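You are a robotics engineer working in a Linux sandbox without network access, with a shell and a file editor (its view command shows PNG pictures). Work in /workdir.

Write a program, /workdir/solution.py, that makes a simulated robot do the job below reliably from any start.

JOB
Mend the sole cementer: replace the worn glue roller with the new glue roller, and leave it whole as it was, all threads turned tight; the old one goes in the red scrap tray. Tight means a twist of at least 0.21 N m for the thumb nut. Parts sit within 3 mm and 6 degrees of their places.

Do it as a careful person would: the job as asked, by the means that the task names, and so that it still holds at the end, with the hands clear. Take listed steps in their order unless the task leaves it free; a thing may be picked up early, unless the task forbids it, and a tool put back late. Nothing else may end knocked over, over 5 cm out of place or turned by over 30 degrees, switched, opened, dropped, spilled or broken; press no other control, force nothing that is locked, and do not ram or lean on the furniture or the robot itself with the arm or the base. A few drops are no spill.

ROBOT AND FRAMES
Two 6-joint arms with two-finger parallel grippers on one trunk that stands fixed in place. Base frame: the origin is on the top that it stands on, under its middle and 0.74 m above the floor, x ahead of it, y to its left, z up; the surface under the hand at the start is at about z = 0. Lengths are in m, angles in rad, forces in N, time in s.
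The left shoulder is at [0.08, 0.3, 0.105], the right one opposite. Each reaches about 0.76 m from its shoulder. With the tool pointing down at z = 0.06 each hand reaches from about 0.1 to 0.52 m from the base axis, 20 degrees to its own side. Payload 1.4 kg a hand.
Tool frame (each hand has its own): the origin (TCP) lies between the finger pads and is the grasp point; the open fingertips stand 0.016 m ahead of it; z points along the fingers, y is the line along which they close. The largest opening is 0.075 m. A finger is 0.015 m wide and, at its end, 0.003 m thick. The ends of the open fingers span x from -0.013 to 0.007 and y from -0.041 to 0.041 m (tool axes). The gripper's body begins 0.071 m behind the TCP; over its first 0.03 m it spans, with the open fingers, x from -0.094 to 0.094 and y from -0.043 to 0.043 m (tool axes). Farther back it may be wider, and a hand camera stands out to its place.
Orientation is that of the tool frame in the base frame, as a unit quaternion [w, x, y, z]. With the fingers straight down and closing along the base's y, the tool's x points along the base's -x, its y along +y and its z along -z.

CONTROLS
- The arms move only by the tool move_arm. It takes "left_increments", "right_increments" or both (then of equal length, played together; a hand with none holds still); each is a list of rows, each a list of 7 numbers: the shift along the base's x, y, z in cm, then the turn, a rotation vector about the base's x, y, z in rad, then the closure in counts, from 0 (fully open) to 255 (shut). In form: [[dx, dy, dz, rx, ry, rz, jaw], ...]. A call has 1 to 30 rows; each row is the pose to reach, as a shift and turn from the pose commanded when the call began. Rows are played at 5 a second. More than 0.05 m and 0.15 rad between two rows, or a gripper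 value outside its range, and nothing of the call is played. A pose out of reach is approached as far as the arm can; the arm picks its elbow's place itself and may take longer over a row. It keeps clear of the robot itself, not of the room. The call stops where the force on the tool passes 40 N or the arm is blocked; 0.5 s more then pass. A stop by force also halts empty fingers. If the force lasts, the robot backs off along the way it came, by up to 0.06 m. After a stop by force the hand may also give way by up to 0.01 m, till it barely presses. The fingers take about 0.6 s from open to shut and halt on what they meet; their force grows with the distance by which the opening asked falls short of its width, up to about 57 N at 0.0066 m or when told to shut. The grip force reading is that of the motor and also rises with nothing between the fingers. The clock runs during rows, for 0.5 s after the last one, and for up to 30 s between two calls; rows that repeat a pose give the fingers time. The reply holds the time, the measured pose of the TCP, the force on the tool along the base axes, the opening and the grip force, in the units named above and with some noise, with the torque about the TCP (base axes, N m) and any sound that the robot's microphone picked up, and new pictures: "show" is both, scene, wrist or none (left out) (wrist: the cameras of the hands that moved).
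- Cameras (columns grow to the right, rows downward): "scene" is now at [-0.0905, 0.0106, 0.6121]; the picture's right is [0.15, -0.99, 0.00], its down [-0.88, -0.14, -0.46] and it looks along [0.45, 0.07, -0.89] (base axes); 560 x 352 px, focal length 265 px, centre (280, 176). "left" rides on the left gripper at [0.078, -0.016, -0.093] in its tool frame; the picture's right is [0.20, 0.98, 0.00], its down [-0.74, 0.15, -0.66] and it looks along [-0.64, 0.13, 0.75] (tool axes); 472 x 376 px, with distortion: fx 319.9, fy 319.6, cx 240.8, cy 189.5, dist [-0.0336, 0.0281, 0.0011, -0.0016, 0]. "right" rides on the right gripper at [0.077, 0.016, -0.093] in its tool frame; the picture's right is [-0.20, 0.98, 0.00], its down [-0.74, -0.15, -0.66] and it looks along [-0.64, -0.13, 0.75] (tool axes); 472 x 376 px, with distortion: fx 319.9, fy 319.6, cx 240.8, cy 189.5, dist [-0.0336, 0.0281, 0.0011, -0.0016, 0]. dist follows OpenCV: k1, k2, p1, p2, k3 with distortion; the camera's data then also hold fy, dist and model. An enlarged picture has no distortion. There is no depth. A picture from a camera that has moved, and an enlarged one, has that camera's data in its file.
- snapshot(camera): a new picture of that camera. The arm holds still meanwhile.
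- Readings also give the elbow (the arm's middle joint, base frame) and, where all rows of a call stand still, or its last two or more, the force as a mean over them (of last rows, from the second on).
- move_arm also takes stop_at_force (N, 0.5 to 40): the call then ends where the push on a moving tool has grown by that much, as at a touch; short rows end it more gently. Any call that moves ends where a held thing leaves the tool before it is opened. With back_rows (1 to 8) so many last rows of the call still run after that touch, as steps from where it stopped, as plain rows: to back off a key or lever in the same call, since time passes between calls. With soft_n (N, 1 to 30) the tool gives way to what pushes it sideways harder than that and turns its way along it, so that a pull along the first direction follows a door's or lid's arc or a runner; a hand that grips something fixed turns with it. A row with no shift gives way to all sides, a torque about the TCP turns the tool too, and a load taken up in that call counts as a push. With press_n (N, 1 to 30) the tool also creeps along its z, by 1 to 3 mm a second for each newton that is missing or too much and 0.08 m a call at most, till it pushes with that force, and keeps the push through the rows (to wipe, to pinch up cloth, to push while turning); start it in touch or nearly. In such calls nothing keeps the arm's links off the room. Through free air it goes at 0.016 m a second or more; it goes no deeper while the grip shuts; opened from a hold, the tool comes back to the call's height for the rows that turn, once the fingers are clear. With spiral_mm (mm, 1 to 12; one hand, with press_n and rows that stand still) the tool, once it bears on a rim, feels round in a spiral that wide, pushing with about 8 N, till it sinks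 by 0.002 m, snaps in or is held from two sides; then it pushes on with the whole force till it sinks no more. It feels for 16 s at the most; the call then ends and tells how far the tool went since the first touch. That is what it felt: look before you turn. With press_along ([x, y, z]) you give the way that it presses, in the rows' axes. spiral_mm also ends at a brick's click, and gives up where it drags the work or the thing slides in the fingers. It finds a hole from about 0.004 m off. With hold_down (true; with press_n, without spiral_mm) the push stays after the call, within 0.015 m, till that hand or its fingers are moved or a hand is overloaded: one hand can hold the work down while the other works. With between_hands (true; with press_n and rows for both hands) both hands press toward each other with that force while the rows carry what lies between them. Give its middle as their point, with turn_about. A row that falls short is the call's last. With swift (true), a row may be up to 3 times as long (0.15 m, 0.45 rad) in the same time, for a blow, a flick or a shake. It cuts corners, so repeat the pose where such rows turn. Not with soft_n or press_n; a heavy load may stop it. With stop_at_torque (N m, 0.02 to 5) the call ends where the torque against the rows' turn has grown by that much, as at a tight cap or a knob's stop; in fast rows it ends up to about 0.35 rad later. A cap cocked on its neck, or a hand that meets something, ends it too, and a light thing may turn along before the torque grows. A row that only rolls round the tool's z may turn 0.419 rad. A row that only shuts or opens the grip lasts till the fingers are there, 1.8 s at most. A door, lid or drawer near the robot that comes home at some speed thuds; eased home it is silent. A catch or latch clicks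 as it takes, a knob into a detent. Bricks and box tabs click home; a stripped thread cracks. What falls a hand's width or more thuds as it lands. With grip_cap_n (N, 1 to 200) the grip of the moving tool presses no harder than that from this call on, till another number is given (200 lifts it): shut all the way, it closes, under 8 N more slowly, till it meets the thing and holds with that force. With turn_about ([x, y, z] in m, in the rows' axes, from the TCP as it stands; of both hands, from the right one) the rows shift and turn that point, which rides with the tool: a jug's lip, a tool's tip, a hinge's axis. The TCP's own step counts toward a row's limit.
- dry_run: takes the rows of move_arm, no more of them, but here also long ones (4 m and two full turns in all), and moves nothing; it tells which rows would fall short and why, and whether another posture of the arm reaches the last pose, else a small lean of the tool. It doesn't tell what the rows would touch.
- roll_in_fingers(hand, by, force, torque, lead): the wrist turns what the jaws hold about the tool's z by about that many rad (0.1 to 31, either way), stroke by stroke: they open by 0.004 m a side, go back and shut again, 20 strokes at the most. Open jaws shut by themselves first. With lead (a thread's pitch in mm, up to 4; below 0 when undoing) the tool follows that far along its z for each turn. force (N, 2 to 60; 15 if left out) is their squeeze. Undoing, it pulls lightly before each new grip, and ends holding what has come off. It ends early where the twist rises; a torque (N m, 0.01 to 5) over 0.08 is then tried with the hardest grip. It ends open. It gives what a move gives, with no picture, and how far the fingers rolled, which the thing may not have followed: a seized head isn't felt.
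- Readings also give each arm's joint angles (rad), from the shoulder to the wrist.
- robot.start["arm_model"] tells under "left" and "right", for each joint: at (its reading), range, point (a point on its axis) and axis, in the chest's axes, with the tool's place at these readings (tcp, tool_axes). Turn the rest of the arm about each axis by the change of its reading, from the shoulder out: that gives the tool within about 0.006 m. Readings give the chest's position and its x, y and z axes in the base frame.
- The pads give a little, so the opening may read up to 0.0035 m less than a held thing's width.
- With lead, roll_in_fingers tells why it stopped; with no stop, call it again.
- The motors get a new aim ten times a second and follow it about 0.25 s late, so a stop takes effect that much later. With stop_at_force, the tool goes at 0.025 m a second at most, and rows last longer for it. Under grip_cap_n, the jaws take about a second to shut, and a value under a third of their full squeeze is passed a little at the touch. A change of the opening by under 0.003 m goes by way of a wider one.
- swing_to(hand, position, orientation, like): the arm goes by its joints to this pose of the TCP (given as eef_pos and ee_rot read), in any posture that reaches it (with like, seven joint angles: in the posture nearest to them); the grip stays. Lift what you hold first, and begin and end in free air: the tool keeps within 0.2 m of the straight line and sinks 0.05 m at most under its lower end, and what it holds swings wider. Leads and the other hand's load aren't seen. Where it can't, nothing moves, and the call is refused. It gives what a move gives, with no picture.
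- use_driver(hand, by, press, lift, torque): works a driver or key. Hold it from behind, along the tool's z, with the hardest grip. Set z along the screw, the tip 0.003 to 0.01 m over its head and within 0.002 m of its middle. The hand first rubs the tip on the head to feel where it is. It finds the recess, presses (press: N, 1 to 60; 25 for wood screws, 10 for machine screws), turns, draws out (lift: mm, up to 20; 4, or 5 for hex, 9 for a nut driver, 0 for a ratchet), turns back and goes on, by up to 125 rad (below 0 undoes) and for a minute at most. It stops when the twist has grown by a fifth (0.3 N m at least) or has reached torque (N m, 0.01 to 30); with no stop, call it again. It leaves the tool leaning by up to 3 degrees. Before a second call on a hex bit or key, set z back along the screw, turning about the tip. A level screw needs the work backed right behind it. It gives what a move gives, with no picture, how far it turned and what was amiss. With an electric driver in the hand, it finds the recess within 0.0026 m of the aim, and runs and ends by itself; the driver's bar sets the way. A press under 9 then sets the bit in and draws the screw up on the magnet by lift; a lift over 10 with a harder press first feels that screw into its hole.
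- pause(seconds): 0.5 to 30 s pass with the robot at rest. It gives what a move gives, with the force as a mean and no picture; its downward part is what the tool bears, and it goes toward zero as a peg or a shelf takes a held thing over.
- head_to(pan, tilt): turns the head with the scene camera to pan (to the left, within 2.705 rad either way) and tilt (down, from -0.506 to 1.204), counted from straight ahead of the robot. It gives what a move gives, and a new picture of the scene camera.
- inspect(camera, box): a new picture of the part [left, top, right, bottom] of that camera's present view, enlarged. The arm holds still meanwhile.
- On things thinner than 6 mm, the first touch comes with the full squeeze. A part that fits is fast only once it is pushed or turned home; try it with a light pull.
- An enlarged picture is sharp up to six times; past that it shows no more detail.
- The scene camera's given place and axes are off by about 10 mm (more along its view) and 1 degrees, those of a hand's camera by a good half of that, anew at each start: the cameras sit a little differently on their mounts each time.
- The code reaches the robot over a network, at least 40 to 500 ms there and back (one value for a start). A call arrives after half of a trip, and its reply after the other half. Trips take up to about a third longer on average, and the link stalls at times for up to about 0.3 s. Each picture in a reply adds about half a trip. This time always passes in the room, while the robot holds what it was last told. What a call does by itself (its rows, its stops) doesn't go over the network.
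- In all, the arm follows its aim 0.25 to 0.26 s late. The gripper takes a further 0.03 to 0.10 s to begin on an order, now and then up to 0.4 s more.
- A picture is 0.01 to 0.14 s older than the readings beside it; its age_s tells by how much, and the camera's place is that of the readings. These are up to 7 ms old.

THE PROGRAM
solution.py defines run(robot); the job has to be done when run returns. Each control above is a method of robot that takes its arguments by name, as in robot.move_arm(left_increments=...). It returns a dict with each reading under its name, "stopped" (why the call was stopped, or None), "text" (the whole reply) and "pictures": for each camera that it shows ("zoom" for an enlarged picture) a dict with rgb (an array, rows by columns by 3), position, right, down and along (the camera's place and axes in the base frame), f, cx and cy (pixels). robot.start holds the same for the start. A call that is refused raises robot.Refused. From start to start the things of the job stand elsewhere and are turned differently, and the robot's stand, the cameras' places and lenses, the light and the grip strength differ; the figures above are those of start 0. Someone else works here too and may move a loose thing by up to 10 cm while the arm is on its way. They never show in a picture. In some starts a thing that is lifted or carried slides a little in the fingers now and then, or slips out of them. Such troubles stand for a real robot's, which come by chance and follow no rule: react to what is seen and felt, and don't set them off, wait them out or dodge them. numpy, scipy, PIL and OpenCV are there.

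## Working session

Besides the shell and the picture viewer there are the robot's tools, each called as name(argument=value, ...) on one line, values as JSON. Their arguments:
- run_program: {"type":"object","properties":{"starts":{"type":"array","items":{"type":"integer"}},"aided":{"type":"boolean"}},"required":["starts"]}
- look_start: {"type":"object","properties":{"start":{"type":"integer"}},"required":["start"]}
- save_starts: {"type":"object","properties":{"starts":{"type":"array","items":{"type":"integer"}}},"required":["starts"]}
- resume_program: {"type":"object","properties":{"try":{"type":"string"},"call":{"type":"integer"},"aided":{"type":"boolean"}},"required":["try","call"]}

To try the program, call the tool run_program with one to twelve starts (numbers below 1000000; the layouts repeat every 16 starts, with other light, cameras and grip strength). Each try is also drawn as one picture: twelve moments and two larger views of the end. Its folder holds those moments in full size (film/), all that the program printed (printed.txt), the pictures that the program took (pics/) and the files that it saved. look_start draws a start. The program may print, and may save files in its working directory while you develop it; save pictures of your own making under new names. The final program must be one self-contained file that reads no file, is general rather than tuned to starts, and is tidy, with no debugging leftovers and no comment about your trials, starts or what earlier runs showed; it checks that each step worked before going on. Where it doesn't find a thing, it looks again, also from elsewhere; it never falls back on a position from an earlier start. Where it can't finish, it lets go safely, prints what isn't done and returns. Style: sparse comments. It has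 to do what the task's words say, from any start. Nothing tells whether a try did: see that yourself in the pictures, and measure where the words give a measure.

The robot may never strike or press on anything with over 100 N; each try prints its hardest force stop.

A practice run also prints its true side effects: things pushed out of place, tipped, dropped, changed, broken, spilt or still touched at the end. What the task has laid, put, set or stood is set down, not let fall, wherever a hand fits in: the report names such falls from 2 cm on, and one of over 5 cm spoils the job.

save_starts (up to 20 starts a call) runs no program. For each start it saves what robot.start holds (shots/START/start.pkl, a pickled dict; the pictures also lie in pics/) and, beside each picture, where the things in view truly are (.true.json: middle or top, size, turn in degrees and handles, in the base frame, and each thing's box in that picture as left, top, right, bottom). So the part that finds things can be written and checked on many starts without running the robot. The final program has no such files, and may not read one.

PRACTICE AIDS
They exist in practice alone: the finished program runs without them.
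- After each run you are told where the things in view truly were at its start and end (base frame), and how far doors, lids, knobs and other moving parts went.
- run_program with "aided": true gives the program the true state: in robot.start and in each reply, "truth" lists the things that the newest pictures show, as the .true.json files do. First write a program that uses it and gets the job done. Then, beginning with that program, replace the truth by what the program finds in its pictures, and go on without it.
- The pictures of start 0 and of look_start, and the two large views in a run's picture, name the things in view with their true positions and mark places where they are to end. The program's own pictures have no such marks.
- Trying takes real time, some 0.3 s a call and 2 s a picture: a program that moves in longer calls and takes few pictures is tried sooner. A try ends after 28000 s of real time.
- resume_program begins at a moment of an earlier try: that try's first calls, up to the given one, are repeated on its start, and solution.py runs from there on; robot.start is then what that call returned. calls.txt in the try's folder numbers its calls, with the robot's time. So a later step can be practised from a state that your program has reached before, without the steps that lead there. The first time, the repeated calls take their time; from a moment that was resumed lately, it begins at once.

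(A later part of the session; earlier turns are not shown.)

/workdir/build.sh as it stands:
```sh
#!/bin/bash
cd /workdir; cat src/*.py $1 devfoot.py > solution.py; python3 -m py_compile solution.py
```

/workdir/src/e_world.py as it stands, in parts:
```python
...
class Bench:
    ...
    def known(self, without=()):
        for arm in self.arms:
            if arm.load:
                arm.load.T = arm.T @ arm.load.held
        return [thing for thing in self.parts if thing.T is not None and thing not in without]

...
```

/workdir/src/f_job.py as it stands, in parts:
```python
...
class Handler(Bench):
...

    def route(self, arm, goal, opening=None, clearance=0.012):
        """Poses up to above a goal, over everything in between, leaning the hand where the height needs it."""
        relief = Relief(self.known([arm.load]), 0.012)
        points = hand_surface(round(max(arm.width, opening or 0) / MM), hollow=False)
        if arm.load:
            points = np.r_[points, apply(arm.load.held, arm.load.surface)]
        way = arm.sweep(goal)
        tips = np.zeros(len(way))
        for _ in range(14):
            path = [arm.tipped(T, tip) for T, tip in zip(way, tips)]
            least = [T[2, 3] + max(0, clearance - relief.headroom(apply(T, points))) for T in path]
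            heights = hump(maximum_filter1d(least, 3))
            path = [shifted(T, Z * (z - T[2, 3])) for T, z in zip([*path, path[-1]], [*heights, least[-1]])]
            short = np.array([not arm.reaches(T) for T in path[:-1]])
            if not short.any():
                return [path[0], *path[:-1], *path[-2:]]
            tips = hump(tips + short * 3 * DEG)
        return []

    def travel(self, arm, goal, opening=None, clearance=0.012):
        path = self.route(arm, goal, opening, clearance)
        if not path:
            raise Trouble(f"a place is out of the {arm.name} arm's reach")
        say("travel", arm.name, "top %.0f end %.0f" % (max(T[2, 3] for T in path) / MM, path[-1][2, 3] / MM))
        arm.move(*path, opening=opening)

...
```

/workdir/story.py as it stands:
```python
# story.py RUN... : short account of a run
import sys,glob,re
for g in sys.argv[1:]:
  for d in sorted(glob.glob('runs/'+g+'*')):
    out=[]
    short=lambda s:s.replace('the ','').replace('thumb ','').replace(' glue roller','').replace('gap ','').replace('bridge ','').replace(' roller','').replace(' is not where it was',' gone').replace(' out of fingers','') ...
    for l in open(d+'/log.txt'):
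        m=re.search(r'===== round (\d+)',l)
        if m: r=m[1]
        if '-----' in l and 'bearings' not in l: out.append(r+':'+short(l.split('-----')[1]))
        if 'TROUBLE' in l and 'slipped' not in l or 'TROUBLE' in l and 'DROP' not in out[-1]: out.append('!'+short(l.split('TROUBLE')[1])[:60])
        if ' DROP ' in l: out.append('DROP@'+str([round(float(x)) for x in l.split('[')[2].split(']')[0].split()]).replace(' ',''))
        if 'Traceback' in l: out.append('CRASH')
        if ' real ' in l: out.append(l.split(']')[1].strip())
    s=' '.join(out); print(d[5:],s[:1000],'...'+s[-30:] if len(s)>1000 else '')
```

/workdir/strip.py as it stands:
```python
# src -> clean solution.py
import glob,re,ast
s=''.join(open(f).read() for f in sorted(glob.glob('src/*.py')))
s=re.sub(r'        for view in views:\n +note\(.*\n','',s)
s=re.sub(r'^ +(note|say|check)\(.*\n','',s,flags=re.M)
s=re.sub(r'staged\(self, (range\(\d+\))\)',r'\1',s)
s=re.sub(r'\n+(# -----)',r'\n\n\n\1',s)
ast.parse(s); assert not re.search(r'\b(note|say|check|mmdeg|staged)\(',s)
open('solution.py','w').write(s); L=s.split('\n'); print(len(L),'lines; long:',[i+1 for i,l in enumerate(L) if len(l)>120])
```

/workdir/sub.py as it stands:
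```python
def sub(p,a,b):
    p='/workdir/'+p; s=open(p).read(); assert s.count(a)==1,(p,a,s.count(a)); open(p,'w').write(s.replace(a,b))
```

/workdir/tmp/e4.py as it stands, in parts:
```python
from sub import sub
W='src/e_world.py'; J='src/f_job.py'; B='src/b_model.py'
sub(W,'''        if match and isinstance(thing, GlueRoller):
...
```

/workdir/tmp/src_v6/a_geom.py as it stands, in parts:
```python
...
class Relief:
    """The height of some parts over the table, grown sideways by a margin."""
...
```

```bash
cd /workdir && cat > /tmp/e.py <<'EOF'
from sub import sub
f='src/f_job.py'
sub(f,'def route(self, arm, goal, opening=None, clearance=0.012):','def route(self, arm, goal, opening, clearance, margin=0.012):')
sub(f,'Relief(self.known([arm.load]), 0.012)','Relief(self.known([arm.load]), margin)')
sub(f,'path = self.route(arm, goal, opening, clearance)\n','path = self.route(arm, goal, opening, clearance) or self.route(arm, goal, opening, clearance, 0.004)\n')
EOF
python3 /tmp/e.py; python3 strip.py; ./build.sh; export OMP_NUM_THREADS=1; (python3 fake.py 1005 > tmp/f1.txt 2>&1 & python3 fake.py 1012 "(5,(0,-335),(0,0,-1),0)" > tmp/f2.txt 2>&1; wait); grep -h -e ----- -e TROUBLE -e 'glue roller is' -e Trace -e Error -e 'Not fin' tmp/f1.txt tmp/f2.txt; sed -n 1,200p fake.py | grep -n argv
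```

```text
1750 lines; long: []
----- park thumb nut
----- park thumb nut
----- park bridge plate
----- park pressure roller
----- park gap block
----- park gap block
----- scrap worn glue roller
----- fit new glue roller
----- fit gap block
----- fit gap block
----- fit pressure roller
----- fit bridge plate
----- fit thumb nut
----- fit thumb nut
The glue roller is replaced, both thumb nuts are tight and the worn roller lies in the scrap tray.
----- park thumb nut
----- park thumb nut
----- park bridge plate
----- park pressure roller
TROUBLE the pressure roller slipped out of the fingers
----- park pressure roller
TROUBLE the pressure roller lies where no hand can take it
----- park pressure roller
TROUBLE the pressure roller lies where no hand can take it
----- park gap block
----- park gap block
----- park pressure roller
TROUBLE the pressure roller lies where no hand can take it
----- park pressure roller
TROUBLE the pressure roller lies where no hand can take it
----- park pressure roller
TROUBLE the pressure roller lies where no hand can take it
Not finished: the pressure roller lies where no hand can take it. Not in place or not tight: worn glue roller, new glue roller, gap block, gap block, pressure roller, bridge plate, thumb nut, thumb nut.
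113:    r=Fake(sys.argv[1]); r.hook=dropper([eval(x) for x in sys.argv[2:]]); t=time.time(); run(r); print('calls',r.n,'time',time.time()-t)
```

```bash
cd /workdir && sed -n 96,113p fake.py; export OMP_NUM_THREADS=1; (python3 fake.py 1005 "(5,(150,-245),(0,0,-1),10)" > tmp/f1.txt 2>&1 & python3 fake.py 1012 "(5,(175,-268),(0,0,-1),0)" > tmp/f2.txt 2>&1; wait); grep -h -e ----- -e TROUBLE -e 'glue roller is' -e Trace -e Error -e 'Not fin' -e SIM tmp/f1.txt tmp/f2.txt | uniq -c
```

```text
            if (a.q<a.limits[:,0]).any() or (a.q>a.limits[:,1]).any(): print('      SIM out of reach',a.q,T[:3,3]/MM)
            s.at[a]=T
            if p and s.hook(s,a): s.hold[a]=None; s.wd[a]=0; stop='left the tool'
            if stop: s.cmd[a]=T; break
        return s.reply(stop,text)
def staged(b,r):
    for k in r: yield k
import dev; dev.note=note; dev.staged=staged
def dropper(specs):
    # spec: (index in loose, min z, position, rotvec deg)
    def hook(s,a):
        p=s.hold[a]
        for sp in specs:
            if s.w.loose[sp[0]] is p and norm((p.T-s.w.home(p))[:2,3])>.03:
                specs.remove(sp); p.T=pose(np.r_[np.array(sp[1])*MM,.3],turn(Z*sp[3]*DEG)@swing(unit(np.array(sp[2],float)),-Z)); p.T=shifted(p.T,-Z*Relief(s.w.known([p])).headroom(apply(p.T,p.surface))); print('      SIM DROP',p.name,p.T[:3,3]/MM); return True
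    return hook
if __name__=='__main__':
    r=Fake(sys.argv[1]); r.hook=dropper([eval(x) for x in sys.argv[2:]]); t=time.time(); run(r); print('calls',r.n,'time',time.time()-t)
      1 ----- park thumb nut
      1       SIM released thumb nut moved [ 0.   0.  -0.   0.1 -0.4  0. ] at [345.5 -74.5   7.6] down [-0. -0. -1.]
      1 ----- park thumb nut
      1       SIM released thumb nut moved [ 0.   0.  -0.  -0.6  0.1  0. ] at [354.6  19.6   7.6] down [-0. -0. -1.]
      1 ----- park bridge plate
      1       SIM grip bridge plate off 0.3
      1       SIM released bridge plate moved [ 0.   0.  -0.3  0.  -0.4 -0. ] at [275.4  66.9  26. ] down [-0. -0. -1.]
      1 ----- park pressure roller
      1       SIM grip pressure roller off -0.2
      1       SIM load hits pressure roller -0.016319683414548092
      1       SIM DROP pressure roller [ 150. -245.   17.]
      1 TROUBLE the pressure roller slipped out of the fingers
      1 ----- park pressure roller
      1       SIM grip pressure roller off 0.0
      1       SIM released pressure roller moved [ 0.   0.  -0.1  0.1 15.1 -0. ] at [ 175.4 -165.    17. ] down [-0. -0. -1.]
      1 ----- park gap block
      1       SIM grip gap block off 0.6
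      1       SIM released gap block moved [ 0.   0.  -0.2  0.3  0.5 -0. ] at [358.8 108.   30. ] down [-0. -0. -1.]
      1 ----- park gap block
      1       SIM grip gap block off -0.4
      1       SIM load hits gap block -0.028411226304298265
      1       SIM load hits gap block -0.018864756327204482
      1       SIM released gap block moved [ 0.   0.  -0.1 -0.2  0.4 -0. ] at [ 347.8 -164.    30. ] down [-0. -0. -1.]
      1 ----- scrap worn glue roller
      1       SIM grip worn glue roller off 0.0
      1       SIM load hits worn glue roller -0.061927916283401496
      1       SIM load hits worn glue roller -0.05761715920035707
      1       SIM load hits worn glue roller -0.051681595216599555
      1       SIM load hits worn glue roller -0.02691093343598848
      1       SIM load hits worn glue roller -0.00936515581213028
      1       SIM load hits worn glue roller -0.01622914856242319
      1       SIM load hits worn glue roller -0.023696309440692398
      1       SIM load hits worn glue roller -0.031130623064509533
      1       SIM load hits worn glue roller -0.02831731867785045
      1       SIM load hits worn glue roller -0.033844759606511704
      1       SIM load hits worn glue roller -0.010048559361378898
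      1       SIM load hits worn glue roller -0.016728087529089705
      1       SIM load hits worn glue roller -0.014834509212985042
      1       SIM load hits worn glue roller -0.01860304642855487
      1       SIM released worn glue roller moved [ 0.   0.  -0.1 -0.1 -0.1 -0. ] at [244.9 424.8  26. ] down [-0. -0. -1.]
      1 ----- fit new glue roller
      1       SIM grip new glue roller off -0.7
      1 ----- fit gap block
      1       SIM grip gap block off -0.6
      1 ----- fit gap block
      1       SIM grip gap block off 0.7
      1 ----- fit pressure roller
      1       SIM grip pressure roller off -0.5
      1 ----- fit bridge plate
      1       SIM grip bridge plate off 0.6
      1 ----- fit thumb nut
      1       SIM grip thumb nut off 0.2
      1 ----- fit thumb nut
      1       SIM grip thumb nut off -0.7
      1 The glue roller is replaced, both thumb nuts are tight and the worn roller lies in the scrap tray.
      1 ----- park thumb nut
      1       SIM released thumb nut moved [ 0.   0.  -0.   0.2 -0.3 -0. ] at [345.7 -74.6   7.6] down [-0. -0. -1.]
      1 ----- park thumb nut
      1       SIM released thumb nut moved [ 0.   0.  -0.  -0.7 -0.1  0. ] at [354.6  19.6   7.6] down [-0. -0. -1.]
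      1 ----- park bridge plate
      1       SIM grip bridge plate off 0.3
      1       SIM released bridge plate moved [ 0.   0.  -0.2  0.  -0.4  0. ] at [275.4  66.9  26. ] down [-0. -0. -1.]
      1 ----- park pressure roller
      1       SIM grip pressure roller off -0.2
      1       SIM load hits pressure roller -0.016224414932210704
      1       SIM DROP pressure roller [ 175. -268.   17.]
      1 TROUBLE the pressure roller slipped out of the fingers
      1 ----- park pressure roller
      1       SIM grip pressure roller off 0.2
      1       SIM released pressure roller moved [ 0.   0.  -0.1  0.1  0.1 -0. ] at [ 175.6 -164.9   17. ] down [-0. -0. -1.]
      1 ----- park gap block
      1       SIM grip gap block off 0.6
      1       SIM released gap block moved [ 0.   0.  -0.3  0.3  0.5 -0. ] at [358.9 108.   30. ] down [-0. -0. -1.]
      1 ----- park gap block
      1       SIM grip gap block off -0.3
      1       SIM load hits gap block -0.028600558056706207
      1       SIM load hits gap block -0.01904528125333496
      1       SIM released gap block moved [ 0.   0.  -0.1 -0.2  0.3 -0. ] at [ 347.8 -163.9   30. ] down [-0. -0. -1.]
      1 ----- scrap worn glue roller
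      1       SIM grip worn glue roller off 0.0
      1       SIM load hits worn glue roller -0.061920433995452336
      1       SIM load hits worn glue roller -0.0575597423815166
      1       SIM load hits worn glue roller -0.05166051404973611
      1       SIM load hits worn glue roller -0.026877837051996215
      1       SIM load hits worn glue roller -0.009325974026909128
      1       SIM load hits worn glue roller -0.016173800282020312
      1       SIM load hits worn glue roller -0.023620254570693264
      1       SIM load hits worn glue roller -0.031030564375101113
      1       SIM load hits worn glue roller -0.02822582346029706
      1       SIM load hits worn glue roller -0.03382368882014723
      1       SIM load hits worn glue roller -0.010055858715786167
      1       SIM load hits worn glue roller -0.01671991358671565
      1       SIM load hits worn glue roller -0.014807006181969326
      1       SIM load hits worn glue roller -0.018563139338260218
      1       SIM released worn glue roller moved [ 0.   0.  -0.5 -0.3  1.   0. ] at [383.  390.7  26. ] down [-0. -0. -1.]
      1 ----- fit new glue roller
      1       SIM grip new glue roller off -0.7
      1 ----- fit gap block
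      1       SIM grip gap block off -0.8
      1 ----- fit gap block
      1       SIM grip gap block off 0.4
      1 ----- fit pressure roller
      1       SIM grip pressure roller off -0.4
      1 ----- fit bridge plate
      1       SIM grip bridge plate off 0.6
      1 ----- fit thumb nut
      1       SIM grip thumb nut off 0.4
      1 ----- fit thumb nut
      1       SIM grip thumb nut off -0.7
      1 The glue roller is replaced, both thumb nuts are tight and the worn roller lies in the scrap tray.
```

```bash
cd /workdir && rm -rf tmp/src_v7 && cp -r src tmp/src_v7 && ./build.sh
```

```text
(no output)
```

run_program(starts=[304,309,224,225,226,227,228,229,230,231,232,233], aided=true)

```text
start 304: the program ran to its end; ended at 1818 s after 914 calls; force stops 0; side effects: none; picture: runs/021_start304/film.png
truly, at the start (base frame, m): new glue roller middle [0.269, -0.206, 0.03], turned -90.0 degrees; bridge plate middle [0.175, 0.07, 0.132], turned -90.0 degrees; gap block middle [0.175, -0.014, 0.094], turned -90.0 degrees; gap block middle [0.175, 0.154, 0.094], turned 90.0 degrees; thumb nut middle [0.151, 0.004, 0.134], turned -90.0 degrees; thumb nut middle [0.199, 0.136, 0.134], turned -90.0 degrees; worn glue roller middle [0.175, 0.074, 0.052], turned -90.0 degrees; red scrap tray top [0.262, 0.386, 0.004], turned -124.0 degrees; scrap tray middle [0.262, 0.386, 0.018], turned -124.0 degrees; leaflet middle [0.538, 0.087, 0.133], turned -90.0 degrees
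truly, at the end (base frame, m): new glue roller middle [0.176, 0.073, 0.052], turned -90.0 degrees; pressure roller middle [0.175, 0.07, 0.098], turned -90.0 degrees; bridge plate middle [0.174, 0.071, 0.132], turned -90.0 degrees; gap block middle [0.175, -0.014, 0.094], turned -90.0 degrees; gap block middle [0.175, 0.155, 0.094], turned 90.0 degrees; thumb nut middle [0.151, 0.004, 0.133], turned -176.0 degrees; thumb nut middle [0.199, 0.136, 0.133], turned -61.0 degrees; worn glue roller middle [0.255, 0.38, 0.026], turned 56.0 degrees; scrap tray middle [0.263, 0.387, 0.018], turned -124.0 degrees; leaflet middle [0.538, 0.087, 0.133], turned -90.0 degrees; heel block middle [-0.05, 0.29, 0.032], turned 179.0 degrees
The glue roller is replaced, both thumb nuts are tight and the worn roller lies in the scrap tray.

start 309: the program ran to its end; ended at 1733 s after 967 calls; force stops 0; side effects: none; picture: runs/021_start309/film.png
truly, at the start (base frame, m): new glue roller middle [0.269, -0.206, 0.03], turned -90.0 degrees; bridge plate middle [0.175, 0.07, 0.132], turned -90.0 degrees; gap block middle [0.175, -0.014, 0.094], turned -90.0 degrees; gap block middle [0.175, 0.154, 0.094], turned 90.0 degrees; thumb nut middle [0.151, 0.004, 0.134], turned -90.0 degrees; thumb nut middle [0.199, 0.136, 0.134], turned -90.0 degrees; worn glue roller middle [0.175, 0.074, 0.052], turned -90.0 degrees; red scrap tray top [0.245, 0.396, 0.004], turned -96.0 degrees; leaflet middle [0.504, 0.167, 0.133], turned -86.0 degrees; scrap tray middle [0.245, 0.396, 0.018], turned -96.0 degrees
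truly, at the end (base frame, m): new glue roller middle [0.176, 0.074, 0.052], turned -90.0 degrees; pressure roller middle [0.175, 0.07, 0.098], turned -90.0 degrees; bridge plate middle [0.176, 0.07, 0.132], turned -90.0 degrees; gap block middle [0.175, -0.014, 0.094], turned -90.0 degrees; gap block middle [0.176, 0.155, 0.094], turned 90.0 degrees; thumb nut middle [0.151, 0.004, 0.133], turned -134.0 degrees; thumb nut middle [0.199, 0.136, 0.133], turned -59.0 degrees; worn glue roller middle [0.241, 0.39, 0.026], turned 85.0 degrees; red scrap tray top [0.246, 0.398, 0.004], turned -96.0 degrees; scrap tray middle [0.246, 0.398, 0.018], turned -96.0 degrees; leaflet middle [0.504, 0.167, 0.133], turned -86.0 degrees; heel block middle [-0.05, 0.29, 0.032], turned 179.0 degrees
The glue roller is replaced, both thumb nuts are tight and the worn roller lies in the scrap tray.

start 224: the program ran to its end; ended at 1572 s after 966 calls; force stops 0; side effects: none; picture: runs/021_start224/film.png
truly, at the start (base frame, m): new glue roller middle [0.269, -0.206, 0.03], turned -90.0 degrees; bridge plate middle [0.175, 0.07, 0.132], turned -90.0 degrees; gap block middle [0.175, -0.014, 0.094], turned -90.0 degrees; gap block middle [0.175, 0.154, 0.094], turned 90.0 degrees; thumb nut middle [0.151, 0.004, 0.134], turned -90.0 degrees; thumb nut middle [0.199, 0.136, 0.134], turned -90.0 degrees; worn glue roller middle [0.175, 0.074, 0.052], turned -90.0 degrees; red scrap tray top [0.262, 0.386, 0.004], turned -124.0 degrees; scrap tray middle [0.262, 0.386, 0.018], turned -124.0 degrees; leaflet middle [0.538, 0.087, 0.133], turned -90.0 degrees
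truly, at the end (base frame, m): new glue roller middle [0.175, 0.075, 0.052], turned -90.0 degrees; pressure roller middle [0.176, 0.071, 0.098], turned -90.0 degrees; bridge plate middle [0.176, 0.07, 0.132], turned -90.0 degrees; gap block middle [0.175, -0.014, 0.094], turned -90.0 degrees; gap block middle [0.175, 0.155, 0.094], turned 90.0 degrees; thumb nut middle [0.151, 0.004, 0.133], turned -67.0 degrees; thumb nut middle [0.199, 0.136, 0.133], turned -67.0 degrees; worn glue roller middle [0.264, 0.394, 0.026], turned 56.0 degrees; scrap tray middle [0.265, 0.388, 0.018], turned -124.0 degrees; leaflet middle [0.538, 0.087, 0.133], turned -90.0 degrees; heel block middle [-0.05, 0.29, 0.032], turned 179.0 degrees
The glue roller is replaced, both thumb nuts are tight and the worn roller lies in the scrap tray.

start 225: the program ran to its end; ended at 1383 s after 770 calls; force stops 0; side effects: none; picture: runs/021_start225/film.png
truly, at the start (base frame, m): new glue roller middle [0.269, -0.206, 0.03], turned -90.0 degrees; bridge plate middle [0.175, 0.07, 0.132], turned -90.0 degrees; gap block middle [0.175, -0.014, 0.094], turned -90.0 degrees; gap block middle [0.175, 0.154, 0.094], turned 90.0 degrees; thumb nut middle [0.151, 0.004, 0.134], turned -90.0 degrees; thumb nut middle [0.199, 0.136, 0.134], turned -90.0 degrees; worn glue roller middle [0.175, 0.074, 0.052], turned -90.0 degrees; leaflet middle [0.534, 0.156, 0.133], turned -88.0 degrees; scrap tray middle [0.226, 0.383, 0.018], turned -117.0 degrees
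truly, at the end (base frame, m): new glue roller middle [0.175, 0.073, 0.052], turned -90.0 degrees; pressure roller middle [0.175, 0.071, 0.098], turned -90.0 degrees; bridge plate middle [0.175, 0.069, 0.132], turned -90.0 degrees; gap block middle [0.175, -0.013, 0.094], turned -90.0 degrees; gap block middle [0.176, 0.155, 0.094], turned 90.0 degrees; thumb nut middle [0.151, 0.004, 0.133], turned -77.0 degrees; thumb nut middle [0.199, 0.136, 0.133], turned -82.0 degrees; worn glue roller middle [0.222, 0.38, 0.026], turned 63.0 degrees; scrap tray middle [0.227, 0.384, 0.018], turned -117.0 degrees; leaflet middle [0.534, 0.156, 0.133], turned -88.0 degrees; heel block middle [-0.05, 0.29, 0.032], turned 179.0 degrees
The glue roller is replaced, both thumb nuts are tight and the worn roller lies in the scrap tray.

start 226: the program ran to its end; ended at 1592 s after 836 calls; force stops 0; side effects: none; picture: runs/021_start226/film.png
truly, at the start (base frame, m): new glue roller middle [0.269, -0.206, 0.03], turned -90.0 degrees; bridge plate middle [0.175, 0.07, 0.132], turned -90.0 degrees; gap block middle [0.175, -0.014, 0.094], turned -90.0 degrees; gap block middle [0.175, 0.154, 0.094], turned 90.0 degrees; thumb nut middle [0.151, 0.004, 0.134], turned -90.0 degrees; thumb nut middle [0.199, 0.136, 0.134], turned -90.0 degrees; worn glue roller middle [0.175, 0.074, 0.052], turned -90.0 degrees; leaflet middle [0.521, 0.185, 0.133], turned -95.0 degrees; scrap tray middle [0.272, 0.414, 0.018], turned -79.0 degrees
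truly, at the end (base frame, m): new glue roller middle [0.175, 0.074, 0.052], turned -90.0 degrees; pressure roller middle [0.176, 0.071, 0.098], turned -90.0 degrees; bridge plate middle [0.175, 0.071, 0.132], turned -90.0 degrees; gap block middle [0.175, -0.014, 0.094], turned -90.0 degrees; gap block middle [0.175, 0.155, 0.094], turned 90.0 degrees; thumb nut middle [0.151, 0.004, 0.133], turned -74.0 degrees; thumb nut middle [0.199, 0.136, 0.133], turned -104.0 degrees; worn glue roller middle [0.268, 0.406, 0.026], turned 102.0 degrees; red scrap tray top [0.272, 0.414, 0.004], turned -79.0 degrees; scrap tray middle [0.272, 0.414, 0.018], turned -79.0 degrees; leaflet middle [0.521, 0.185, 0.133], turned -95.0 degrees; heel block middle [-0.05, 0.29, 0.032], turned 179.0 degrees
The glue roller is replaced, both thumb nuts are tight and the worn roller lies in the scrap tray.

start 227: the program ran to its end; ended at 1314 s after 774 calls; force stops 0; side effects: none; picture: runs/021_start227/film.png
truly, at the start (base frame, m): new glue roller middle [0.269, -0.206, 0.03], turned -90.0 degrees; bridge plate middle [0.175, 0.07, 0.132], turned -90.0 degrees; gap block middle [0.175, -0.014, 0.094], turned -90.0 degrees; gap block middle [0.175, 0.154, 0.094], turned 90.0 degrees; thumb nut middle [0.151, 0.004, 0.134], turned -90.0 degrees; thumb nut middle [0.199, 0.136, 0.134], turned -90.0 degrees; worn glue roller middle [0.175, 0.074, 0.052], turned -90.0 degrees; red scrap tray top [0.286, 0.376, 0.004], turned -89.0 degrees; scrap tray middle [0.286, 0.376, 0.018], turned -89.0 degrees; leaflet middle [0.52, 0.029, 0.133], turned -97.0 degrees
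truly, at the end (base frame, m): new glue roller middle [0.176, 0.073, 0.052], turned -90.0 degrees; pressure roller middle [0.174, 0.071, 0.098], turned -90.0 degrees; bridge plate middle [0.176, 0.069, 0.132], turned -90.0 degrees; gap block middle [0.176, -0.014, 0.094], turned -90.0 degrees; gap block middle [0.175, 0.155, 0.094], turned 90.0 degrees; thumb nut middle [0.151, 0.004, 0.133], turned -67.0 degrees; thumb nut middle [0.199, 0.136, 0.133], turned -82.0 degrees; worn glue roller middle [0.292, 0.37, 0.026], turned 92.0 degrees; red scrap tray top [0.286, 0.376, 0.004], turned -89.0 degrees; scrap tray middle [0.286, 0.376, 0.018], turned -89.0 degrees; heel block middle [-0.05, 0.29, 0.032], turned 179.0 degrees; leaflet middle [0.52, 0.029, 0.133], turned -97.0 degrees
The glue roller is replaced, both thumb nuts are tight and the worn roller lies in the scrap tray.

start 228: the program ran to its end; ended at 1437 s after 781 calls; force stops 0; side effects: none; picture: runs/021_start228/film.png
truly, at the start (base frame, m): new glue roller middle [0.269, -0.206, 0.03], turned -90.0 degrees; bridge plate middle [0.175, 0.07, 0.132], turned -90.0 degrees; gap block middle [0.175, -0.014, 0.094], turned -90.0 degrees; gap block middle [0.175, 0.154, 0.094], turned 90.0 degrees; thumb nut middle [0.151, 0.004, 0.134], turned -90.0 degrees; thumb nut middle [0.199, 0.136, 0.134], turned -90.0 degrees; worn glue roller middle [0.175, 0.074, 0.052], turned -90.0 degrees; red scrap tray top [0.379, 0.39, 0.004], turned -106.0 degrees; scrap tray middle [0.379, 0.39, 0.018], turned -106.0 degrees; leaflet middle [0.511, -0.029, 0.133], turned -81.0 degrees
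truly, at the end (base frame, m): new glue roller middle [0.175, 0.074, 0.052], turned -90.0 degrees; pressure roller middle [0.175, 0.071, 0.098], turned -90.0 degrees; bridge plate middle [0.175, 0.071, 0.132], turned -90.0 degrees; gap block middle [0.175, -0.014, 0.094], turned -90.0 degrees; gap block middle [0.175, 0.155, 0.094], turned 90.0 degrees; thumb nut middle [0.151, 0.004, 0.133], turned -80.0 degrees; thumb nut middle [0.199, 0.136, 0.133], turned -80.0 degrees; worn glue roller middle [0.373, 0.387, 0.026], turned 74.0 degrees; scrap tray middle [0.379, 0.39, 0.018], turned -106.0 degrees; heel block middle [-0.05, 0.29, 0.032], turned 179.0 degrees; leaflet middle [0.511, -0.029, 0.133], turned -81.0 degrees
The glue roller is replaced, both thumb nuts are tight and the worn roller lies in the scrap tray.

start 229: the program ran to its end; ended at 1430 s after 850 calls; force stops 0; side effects: none; picture: runs/021_start229/film.png
truly, at the start (base frame, m): new glue roller middle [0.269, -0.206, 0.03], turned -90.0 degrees; bridge plate middle [0.175, 0.07, 0.132], turned -90.0 degrees; gap block middle [0.175, -0.014, 0.094], turned -90.0 degrees; gap block middle [0.175, 0.154, 0.094], turned 90.0 degrees; thumb nut middle [0.151, 0.004, 0.134], turned -90.0 degrees; thumb nut middle [0.199, 0.136, 0.134], turned -90.0 degrees; worn glue roller middle [0.175, 0.074, 0.052], turned -90.0 degrees; red scrap tray top [0.245, 0.396, 0.004], turned -96.0 degrees; leaflet middle [0.504, 0.167, 0.133], turned -86.0 degrees; scrap tray middle [0.245, 0.396, 0.018], turned -96.0 degrees
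truly, at the end (base frame, m): new glue roller middle [0.175, 0.074, 0.052], turned -90.0 degrees; pressure roller middle [0.176, 0.071, 0.098], turned -90.0 degrees; bridge plate middle [0.175, 0.07, 0.132], turned -90.0 degrees; gap block middle [0.175, -0.014, 0.094], turned -90.0 degrees; gap block middle [0.175, 0.155, 0.094], turned 90.0 degrees; thumb nut middle [0.151, 0.004, 0.133], turned -81.0 degrees; thumb nut middle [0.199, 0.136, 0.133], turned -57.0 degrees; worn glue roller middle [0.239, 0.389, 0.026], turned 84.0 degrees; red scrap tray top [0.245, 0.397, 0.004], turned -96.0 degrees; scrap tray middle [0.245, 0.397, 0.018], turned -96.0 degrees; leaflet middle [0.504, 0.167, 0.133], turned -86.0 degrees; heel block middle [-0.05, 0.29, 0.032], turned 179.0 degrees
The glue roller is replaced, both thumb nuts are tight and the worn roller lies in the scrap tray.

start 230: the program ran to its end; ended at 1457 s after 757 calls; force stops 0; side effects: none; picture: runs/021_start230/film.png
truly, at the start (base frame, m): new glue roller middle [0.269, -0.206, 0.03], turned -90.0 degrees; bridge plate middle [0.175, 0.07, 0.132], turned -90.0 degrees; gap block middle [0.175, -0.014, 0.094], turned -90.0 degrees; gap block middle [0.175, 0.154, 0.094], turned 90.0 degrees; thumb nut middle [0.151, 0.004, 0.134], turned -90.0 degrees; thumb nut middle [0.199, 0.136, 0.134], turned -90.0 degrees; worn glue roller middle [0.175, 0.074, 0.052], turned -90.0 degrees; red scrap tray top [0.281, 0.352, 0.004], turned -88.0 degrees; scrap tray middle [0.281, 0.352, 0.018], turned -88.0 degrees; leaflet middle [0.499, 0.072, 0.133], turned -86.0 degrees; heel block middle [-0.05, 0.29, 0.032], turned 179.0 degrees
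truly, at the end (base frame, m): new glue roller middle [0.176, 0.073, 0.052], turned -90.0 degrees; pressure roller middle [0.174, 0.071, 0.098], turned -90.0 degrees; bridge plate middle [0.175, 0.071, 0.132], turned -90.0 degrees; gap block middle [0.175, -0.014, 0.094], turned -90.0 degrees; gap block middle [0.175, 0.155, 0.094], turned 90.0 degrees; thumb nut middle [-0.043, 0.178, 0.008], turned -15.0 degrees; thumb nut middle [0.199, 0.136, 0.133], turned -80.0 degrees; worn glue roller middle [0.281, 0.346, 0.026], turned 92.0 degrees; red scrap tray top [0.281, 0.352, 0.004], turned -88.0 degrees; scrap tray middle [0.281, 0.352, 0.018], turned -88.0 degrees; leaflet middle [0.499, 0.072, 0.133], turned -86.0 degrees; heel block middle [-0.05, 0.29, 0.032], turned 179.0 degrees
Not finished: the fingers miss the thumb nut. Not in place or not tight: thumb nut.

start 231: the program ran to its end; ended at 1352 s after 773 calls; force stops 0; side effects: none; picture: runs/021_start231/film.png
truly, at the start (base frame, m): new glue roller middle [0.269, -0.206, 0.03], turned -90.0 degrees; bridge plate middle [0.175, 0.07, 0.132], turned -90.0 degrees; gap block middle [0.175, -0.014, 0.094], turned -90.0 degrees; gap block middle [0.175, 0.154, 0.094], turned 90.0 degrees; thumb nut middle [0.151, 0.004, 0.134], turned -90.0 degrees; thumb nut middle [0.199, 0.136, 0.134], turned -90.0 degrees; worn glue roller middle [0.175, 0.074, 0.052], turned -90.0 degrees; scrap tray middle [0.262, 0.409, 0.018], turned -92.0 degrees; leaflet middle [0.519, 0.105, 0.133], turned -93.0 degrees
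truly, at the end (base frame, m): new glue roller middle [0.175, 0.074, 0.052], turned -90.0 degrees; pressure roller middle [0.175, 0.07, 0.098], turned -90.0 degrees; bridge plate middle [0.175, 0.07, 0.132], turned -90.0 degrees; gap block middle [0.176, -0.015, 0.094], turned -90.0 degrees; gap block middle [0.175, 0.155, 0.094], turned 90.0 degrees; thumb nut middle [0.151, 0.004, 0.133], turned -83.0 degrees; thumb nut middle [0.199, 0.136, 0.133], turned -84.0 degrees; worn glue roller middle [0.259, 0.404, 0.026], turned 88.0 degrees; red scrap tray top [0.262, 0.409, 0.004], turned -92.0 degrees; scrap tray middle [0.262, 0.409, 0.018], turned -92.0 degrees; leaflet middle [0.519, 0.105, 0.133], turned -93.0 degrees; heel block middle [-0.05, 0.29, 0.032], turned 179.0 degrees
The glue roller is replaced, both thumb nuts are tight and the worn roller lies in the scrap tray.

start 232: the program ran to its end; ended at 1403 s after 823 calls; force stops 0; side effects: none; picture: runs/021_start232/film.png
truly, at the start (base frame, m): new glue roller middle [0.269, -0.206, 0.03], turned -90.0 degrees; bridge plate middle [0.175, 0.07, 0.132], turned -90.0 degrees; gap block middle [0.175, -0.014, 0.094], turned -90.0 degrees; gap block middle [0.175, 0.154, 0.094], turned 90.0 degrees; thumb nut middle [0.151, 0.004, 0.134], turned -90.0 degrees; thumb nut middle [0.199, 0.136, 0.134], turned -90.0 degrees; worn glue roller middle [0.175, 0.074, 0.052], turned -90.0 degrees; red scrap tray top [0.338, 0.359, 0.004], turned -102.0 degrees; scrap tray middle [0.338, 0.359, 0.018], turned -102.0 degrees; leaflet middle [0.539, 0.144, 0.133], turned -90.0 degrees
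truly, at the end (base frame, m): new glue roller middle [0.175, 0.073, 0.052], turned -90.0 degrees; pressure roller middle [0.174, 0.07, 0.098], turned -90.0 degrees; bridge plate middle [0.175, 0.071, 0.132], turned -90.0 degrees; gap block middle [0.176, -0.014, 0.094], turned -90.0 degrees; gap block middle [0.175, 0.154, 0.094], turned 90.0 degrees; thumb nut middle [0.151, 0.004, 0.133], turned -177.0 degrees; thumb nut middle [0.199, 0.136, 0.133], turned -100.0 degrees; worn glue roller middle [0.333, 0.356, 0.026], turned 78.0 degrees; red scrap tray top [0.338, 0.359, 0.004], turned -102.0 degrees; scrap tray middle [0.338, 0.359, 0.018], turned -102.0 degrees; leaflet middle [0.539, 0.144, 0.133], turned -90.0 degrees; heel block middle [-0.05, 0.29, 0.032], turned 179.0 degrees
The glue roller is replaced, both thumb nuts are tight and the worn roller lies in the scrap tray.

start 233: the program ran to its end; ended at 1508 s after 784 calls; force stops 0; side effects: none; picture: runs/021_start233/film.png
truly, at the start (base frame, m): new glue roller middle [0.269, -0.206, 0.03], turned -90.0 degrees; bridge plate middle [0.175, 0.07, 0.132], turned -90.0 degrees; gap block middle [0.175, -0.014, 0.094], turned -90.0 degrees; gap block middle [0.175, 0.154, 0.094], turned 90.0 degrees; thumb nut middle [0.151, 0.004, 0.134], turned -90.0 degrees; thumb nut middle [0.199, 0.136, 0.134], turned -90.0 degrees; worn glue roller middle [0.175, 0.074, 0.052], turned -90.0 degrees; red scrap tray top [0.232, 0.4, 0.004], turned -68.0 degrees; scrap tray middle [0.232, 0.4, 0.018], turned -68.0 degrees; leaflet middle [0.495, 0.121, 0.133], turned -83.0 degrees; heel block middle [-0.05, 0.29, 0.032], turned 179.0 degrees
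truly, at the end (base frame, m): new glue roller middle [0.175, 0.073, 0.052], turned -90.0 degrees; pressure roller middle [0.175, 0.071, 0.098], turned -90.0 degrees; bridge plate middle [0.175, 0.07, 0.132], turned -90.0 degrees; gap block middle [0.175, -0.014, 0.094], turned -90.0 degrees; gap block middle [0.174, 0.155, 0.094], turned 90.0 degrees; thumb nut middle [0.151, 0.004, 0.133], turned -107.0 degrees; thumb nut middle [0.199, 0.136, 0.133], turned -110.0 degrees; worn glue roller middle [0.232, 0.389, 0.026], turned 113.0 degrees; red scrap tray top [0.232, 0.4, 0.004], turned -68.0 degrees; scrap tray middle [0.232, 0.4, 0.018], turned -68.0 degrees; leaflet middle [0.495, 0.121, 0.133], turned -83.0 degrees; heel block middle [-0.05, 0.29, 0.032], turned 179.0 degrees
The glue roller is replaced, both thumb nuts are tight and the worn roller lies in the scrap tray.
```

```bash
cd /workdir; python3 story.py 021; n=$(grep -n 'TROUBLE' runs/021_start230/log.txt | head -1 | cut -d: -f1); sed -n "$((n-45)),$((n+75))p" runs/021_start230/log.txt | cut -c1-200
```

```text
021_start224 0:park nut 1:park nut 2:park plate 3:park pressure 4:park block 5:park block 6:scrap worn 7:fit new 8:fit block 9:fit block 10:fit pressure 11:fit plate 12:fit nut 13:fit nut real 1899 cpu 141 
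021_start225 0:park nut 1:park nut 2:park plate 3:park pressure 4:park block 5:park block 6:scrap worn 7:fit new 8:fit block 9:fit block 10:fit pressure 11:fit plate 12:fit nut 13:fit nut real 1615 cpu 125 
021_start226 0:park nut 1:park nut 2:park plate 3:park pressure 4:park block 5:park block 6:scrap worn 7:fit new 8:fit block 9:fit block 10:fit pressure 11:fit plate 12:fit nut 13:fit nut real 1854 cpu 128 
021_start227 0:park nut 1:park nut 2:park plate 3:park pressure 4:park block 5:park block 6:scrap worn 7:fit new 8:fit block 9:fit block 10:fit pressure 11:fit plate 12:fit nut 13:fit nut real 1576 cpu 126 
021_start228 0:park nut 1:park nut 2:park plate 3:park pressure 4:park block 5:park block 6:scrap worn 7:fit new 8:fit block 9:fit block 10:fit pressure 11:fit plate 12:fit nut 13:fit nut real 1687 cpu 127 
021_start229 0:park nut 1:park nut 2:park plate 3:park pressure 4:park block 5:park block 6:scrap worn 7:fit new 8:fit block 9:fit block 10:fit pressure 11:fit plate 12:fit nut 13:fit nut real 1665 cpu 129 
021_start230 0:park nut 1:park nut 2:park plate 3:park pressure 4:park block 5:park block 6:scrap worn 7:fit new 8:fit block 9:fit block 10:fit pressure 11:fit plate 12:fit nut 13:fit nut !fingers miss nut 14:fit nut !fingers miss nut 15:fit nut !fingers miss nut 16:fit nut !fingers miss nut 17:fit nut !fingers miss nut real 1584 cpu 129 
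021_start231 0:park nut 1:park nut 2:park plate 3:park pressure 4:park block 5:park block 6:scrap worn 7:fit new 8:fit block 9:fit block 10:fit pressure 11:fit plate 12:fit nut 13:fit nut real 1629 cpu 125 
021_start232 0:park nut 1:park nut 2:park plate 3:park pressure 4:park block 5:park block 6:scrap worn 7:fit new 8:fit block 9:fit block 10:fit pressure 11:fit plate 12:fit nut 13:fit nut real 1637 cpu 140 
021_start233 0:park nut 1:park nut 2:park plate 3:park pressure 4:park block 5:park block 6:scrap worn 7:fit new 8:fit block 9:fit block 10:fit pressure 11:fit plate 12:fit nut 13:fit nut real 1770 cpu 128 
021_start304 0:park nut 1:park nut 2:park plate 3:park pressure 4:park block 5:park block 6:scrap worn 7:fit new 8:fit block 9:fit block !block gone 10:fit block 11:fit pressure 12:fit plate 13:fit nut 14:fit nut real 2265 cpu 148 
021_start309 0:park nut 1:park nut 2:park plate 3:park pressure 4:park block 5:park block 6:scrap worn 7:fit new 8:fit block 9:fit block 10:fit pressure !pressure gone 11:fit pressure !fingers miss pressure 12:fit pressure !fingers miss pressure 13:park pressure 14:fit pressure 15:fit plate 16:fit nut 17:fit nut real 2076 cpu 181 
[664] ===== round 13 t=1273.0
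[664] travel left top 171 end 170
[666] #273 measure scrap tray n=107 0.54 [-0.  -0.  -0.  -0.   0.  -0.1]
[666]    check scrap tray at [280.6 353.9  17.5] rot [-0.  0.  2.] err [-0.4  1.9 -0.5] true yaw/tilt -88.0 0
[667] #274 measure worn glue roller n=120 0.84 [ 0. -0.  0.  0.  0.  0.]
[667]    check worn glue roller at [281.1 346.8  26. ] rot [  -2.4    0.  -177.9] err [ 0.1  0.8 -0. ] true yaw/tilt 92.0 2
[668] #275 measure thumb nut n=35 0.69 [ 0. -0.  0. -0. -0. -0.]
[668]    check thumb nut at [350.4 -73.8   7.6] rot [-0.  -0.  -0.1] err [ 0.4  0.2 -0.4] true yaw/tilt -32.0 0
[668] ----- fit thumb nut
[668] travel right top 172 end 62
[670] #276 sight right n=20 w=3 sd=4.1 0.52 [ 2.3  0.1  0.6  0.2 -0.2 -0.4]
[670] #277 measure thumb nut n=45 0.68 [-2.4 -1.5 -0.5 -0.4 -0.1 -0. ]
[670]    check thumb nut at [348.  -75.3   7.1] rot [-0.4 -0.1 -0.1] err [-2.  -1.3 -0.9] true yaw/tilt -32.0 0
[670] travel right top 65 end 44
[672] #278 sight right n=18 w=3 sd=4.0 0.38 [ 1.3 -1.7  0.4 -0.1  0.  -1.1]
[672] #279 measure thumb nut n=47 0.73 [-0.   0.3  0.  -0.2 -0.  -0. ]
[672]    check thumb nut at [348.  -75.1   7.2] rot [-0.6 -0.1 -0.1] err [-2.  -1.1 -0.8] true yaw/tilt -32.0 0
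[674] #280 sight right n=13 w=3 sd=4.6 0.42 [ 1.4  2.2  3.   0.4 -0.2 -0.4]
[674] #281 measure thumb nut n=50 0.72 [ 0.1  0.3 -0.1 -0.3  0.  -0. ]
[674]    check thumb nut at [348.  -74.8   7.1] rot [-1.  -0.  -0.1] err [-2.  -0.8 -0.9] true yaw/tilt -32.0 0
[675] seized thumb nut 0.0281 58.0
[676] lift [-1.3 -0.9 -5.4 -0.5  0.5  0.1] [-0.1  0.1 -2.1] 0.0281
[677] #282 sight right n=17 w=3 sd=4.5 0.38 [ 2.3  2.   2.6  0.5 -0.3 -0.3]
[677] #283 measure thumb nut n=34 0.74 [-1.6 -0.3 -0.3  0.2 -0.2  0. ]
[677]    check thumb nut at [345.1 -76.   13. ] rot [-1.3  0.3  0.1] err [-1.9 -0.   0. ] true yaw/tilt -31.0 1
[677] travel right top 168 end 168
[679] #284 sight right n=290 w=1.3 sd=0.3 0.83 [ 0.1 -0.5 -0.1  0.1 -0.  -0. ]
[680]  watch 3 0.79 [-0.8  0.2  0.6 -0.  -0.   0. ]
[680] #285 measure thumb nut n=31 0.73 [ 0.  -0.  -0.1  0.   0.1 -0. ]
[680] #286 measure thumb nut n=31 0.73 [ 0.  -0.  -0.1  0.   0.1 -0. ]
[680]    check thumb nut at [151.3   4.4 152.4] rot [ -0.5  -0.  -17.9] err [ 0.3 -0.6  0.4] true yaw/tilt -49.0 1
[680] slide [ 0.1 -0.8  0.1 -0.2  0.7  0. ]
[683] #287 sight right n=294 w=1.3 sd=0.3 0.82 [-1.   0.1  0.2  0.1  0.   0.1]
[684]  watch 3 0.77 [-0.8  0.2  0.5 -0.   0.   0. ]
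[684] #288 measure thumb nut n=32 0.74 [-0.1  0.   0.   0.  -0.   0. ]
[684] #289 measure thumb nut n=32 0.74 [-0.1  0.   0.   0.  -0.   0. ]
[684]    check thumb nut at [150.8   3.7 149. ] rot [  0.1  -0.1 -17.8] err [-0.2 -0.3 -0. ] true yaw/tilt -49.0 1
[686] hover [ 0.2  0.9 13.1  0.3 -0.1  0. ]
[687] push 6.6 [ 0.4  1.2 11.9  0.9 -0.3  0.1] [-0.4  2.9  8. ]
[689] wiggled 6.6 [-0.1  0.9 11.7  1.3 -0.4 -0. ] [ 1.8 -0.3  6.3]
[690] turned [ -0.9   0.2   8.    1.2   0.3 -87.8] [-84.   4.   8.]
[691] pull 4.7 0.0277 [-1.  -1.6 -3.2]
[695] #290 sight right n=206 w=1.3 sd=0.4 0.63 [ 0.4 -0.2 -0.3  0.1 -0.  -0.1]
[695]    check thumb nut at [151.    4.  140.4] rot [  0.    0.  -17.9] err [11.   9.   1.4] true yaw/tilt -68.0 58
[697] seized thumb nut 0.0158 58.2
[697] TROUBLE the fingers miss the thumb nut
[697] ===== round 14 t=1331.7
[698]    >> move_arm None ['heard: thud']
[698] travel right top 177 end 170
[701] #291 measure scrap tray n=107 0.53 [-0.  0. -0. -0.  0.  0.]
[701]    check scrap tray at [280.6 353.9  17.5] rot [-0.  0.  2.] err [-0.4  1.9 -0.5] true yaw/tilt -88.0 0
[702] #292 measure worn glue roller n=120 0.84 [-0.  0.  0.  0.  0. -0.]
[702]    check worn glue roller at [281.1 346.8  26. ] rot [  -2.4    0.  -177.9] err [ 0.1  0.8 -0. ] true yaw/tilt 92.0 2
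[702] ----- fit thumb nut
[702] travel right top 177 end 177
[704] #293 sight right n=328 w=1.3 sd=0.4 0.69 [-0.1 -0.3  0.   0.1  0.1  0.1]
[706] #294 sight right n=365 w=1.3 sd=0.3 0.69 [ 0.3 -0.2 -0.3 -0.1 -0.  -0. ]
[710] #295 sight right n=204 w=1.3 sd=0.4 0.63 [ 0.1  0.1 -0.3  0.  -0.1 -0.1]
[710]    check thumb nut at [151.    4.  139.8] rot [  0.    0.  -17.9] err [ -48.  -132.     6.8] true yaw/tilt -80.0 0
[712] seized thumb nut 0.0072 57.9
[712] TROUBLE the fingers miss the thumb nut
[712] ===== round 15 t=1361.0
[713] travel right top 177 end 170
[716] #296 measure scrap tray n=107 0.54 [-0. -0. -0. -0. -0. -0.]
[716]    check scrap tray at [280.6 353.9  17.5] rot [-0. -0.  2.] err [-0.4  1.9 -0.5] true yaw/tilt -88.0 0
[717] #297 measure worn glue roller n=120 0.83 [-0. -0.  0.  0.  0. -0.]
[717]    check worn glue roller at [281.1 346.8  26. ] rot [  -2.4    0.  -177.9] err [ 0.1  0.8 -0. ] true yaw/tilt 92.0 2
[717] ----- fit thumb nut
[717] travel right top 176 end 176
[719] #298 sight right n=329 w=1.3 sd=0.4 0.69 [-0.  -0.1  0.1  0.1 -0.  -0. ]
[721] #299 sight right n=368 w=1.3 sd=0.3 0.69 [ 0.1 -0.1 -0.   0.  -0.  -0. ]
[724] #300 sight right n=211 w=1.3 sd=0.4 0.62 [ 0.3 -0.1 -0.5  0.  -0.1 -0. ]
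[724]    check thumb nut at [151.    4.  139.3] rot [  0.    0.  -17.9] err [ -48.  -132.     6.3] true yaw/tilt -80.0 0
[726] seized thumb nut 0.0072 58.2
[726] TROUBLE the fingers miss the thumb nut
[726] ===== round 16 t=1388.9
[727] travel right top 176 end 170
[730] #301 measure scrap tray n=107 0.52 [ 0. -0. -0. -0.  0. -0.]
[730]    check scrap tray at [280.6 353.8  17.5] rot [-0.  0.  2.] err [-0.4  1.8 -0.5] true yaw/tilt -88.0 0
[731] #302 measure worn glue roller n=120 0.81 [ 0.  -0.   0.   0.1  0.   0. ]
[731]    check worn glue roller at [281.1 346.8  26. ] rot [  -2.4    0.  -177.9] err [ 0.1  0.8 -0. ] true yaw/tilt 92.0 2
[731] ----- fit thumb nut
[731] travel right top 176 end 176
[733] #303 sight right n=332 w=1.3 sd=0.4 0.70 [ 0.1 -0.2 -0.1  0.   0.  -0. ]
[735] #304 sight right n=367 w=1.3 sd=0.3 0.68 [ 0.2  0.1 -0.6  0.   0.  -0. ]
[738] #305 sight right n=198 w=1.3 sd=0.4 0.62 [ 0.1  0.1  0.4  0.1 -0.2  0.2]
[738]    check thumb nut at [151.    4.  138.7] rot [  0.    0.  -17.9] err [ -48.  -132.     5.7] true yaw/tilt -80.0 0
[740] seized thumb nut 0.0072 57.2
[740] TROUBLE the fingers miss the thumb nut
[740] ===== round 17 t=1417.2
[741] travel right top 176 end 170
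[744] #306 measure scrap tray n=107 0.53 [-0.  0. -0. -0. -0. -0.]
[744]    check scrap tray at [280.6 353.9  17.5] rot [-0. -0.  2.] err [-0.4  1.9 -0.5] true yaw/tilt -88.0 0
[745] #307 measure worn glue roller n=120 0.84 [-0. -0.  0.  0.  0. -0.]
[745]    check worn glue roller at [281.1 346.8  26. ] rot [  -2.4    0.  -178. ] err [ 0.1  0.8 -0. ] true yaw/tilt 92.0 2
[745] ----- fit thumb nut
[745] travel right top 175 end 175
[747] #308 sight right n=333 w=1.3 sd=0.4 0.70 [-0.2 -0.   0.2  0.1  0.  -0. ]
[749] #309 sight right n=366 w=1.3 sd=0.3 0.69 [ 0.6 -0.2 -0.3  0.1 -0.1 -0. ]
[752] #310 sight right n=200 w=1.3 sd=0.4 0.62 [ 0.4  0.  -0.2 -0.1 -0.1  0. ]
[752]    check thumb nut at [151.    4.  138.1] rot [  0.    0.  -17.9] err [ -48.  -132.     5.1] true yaw/tilt -80.0 0
[754] seized thumb nut 0.0072 57.6
[754] TROUBLE the fingers miss the thumb nut
[755] travel right top 175 end 170
[757] real 1584 cpu 129
```

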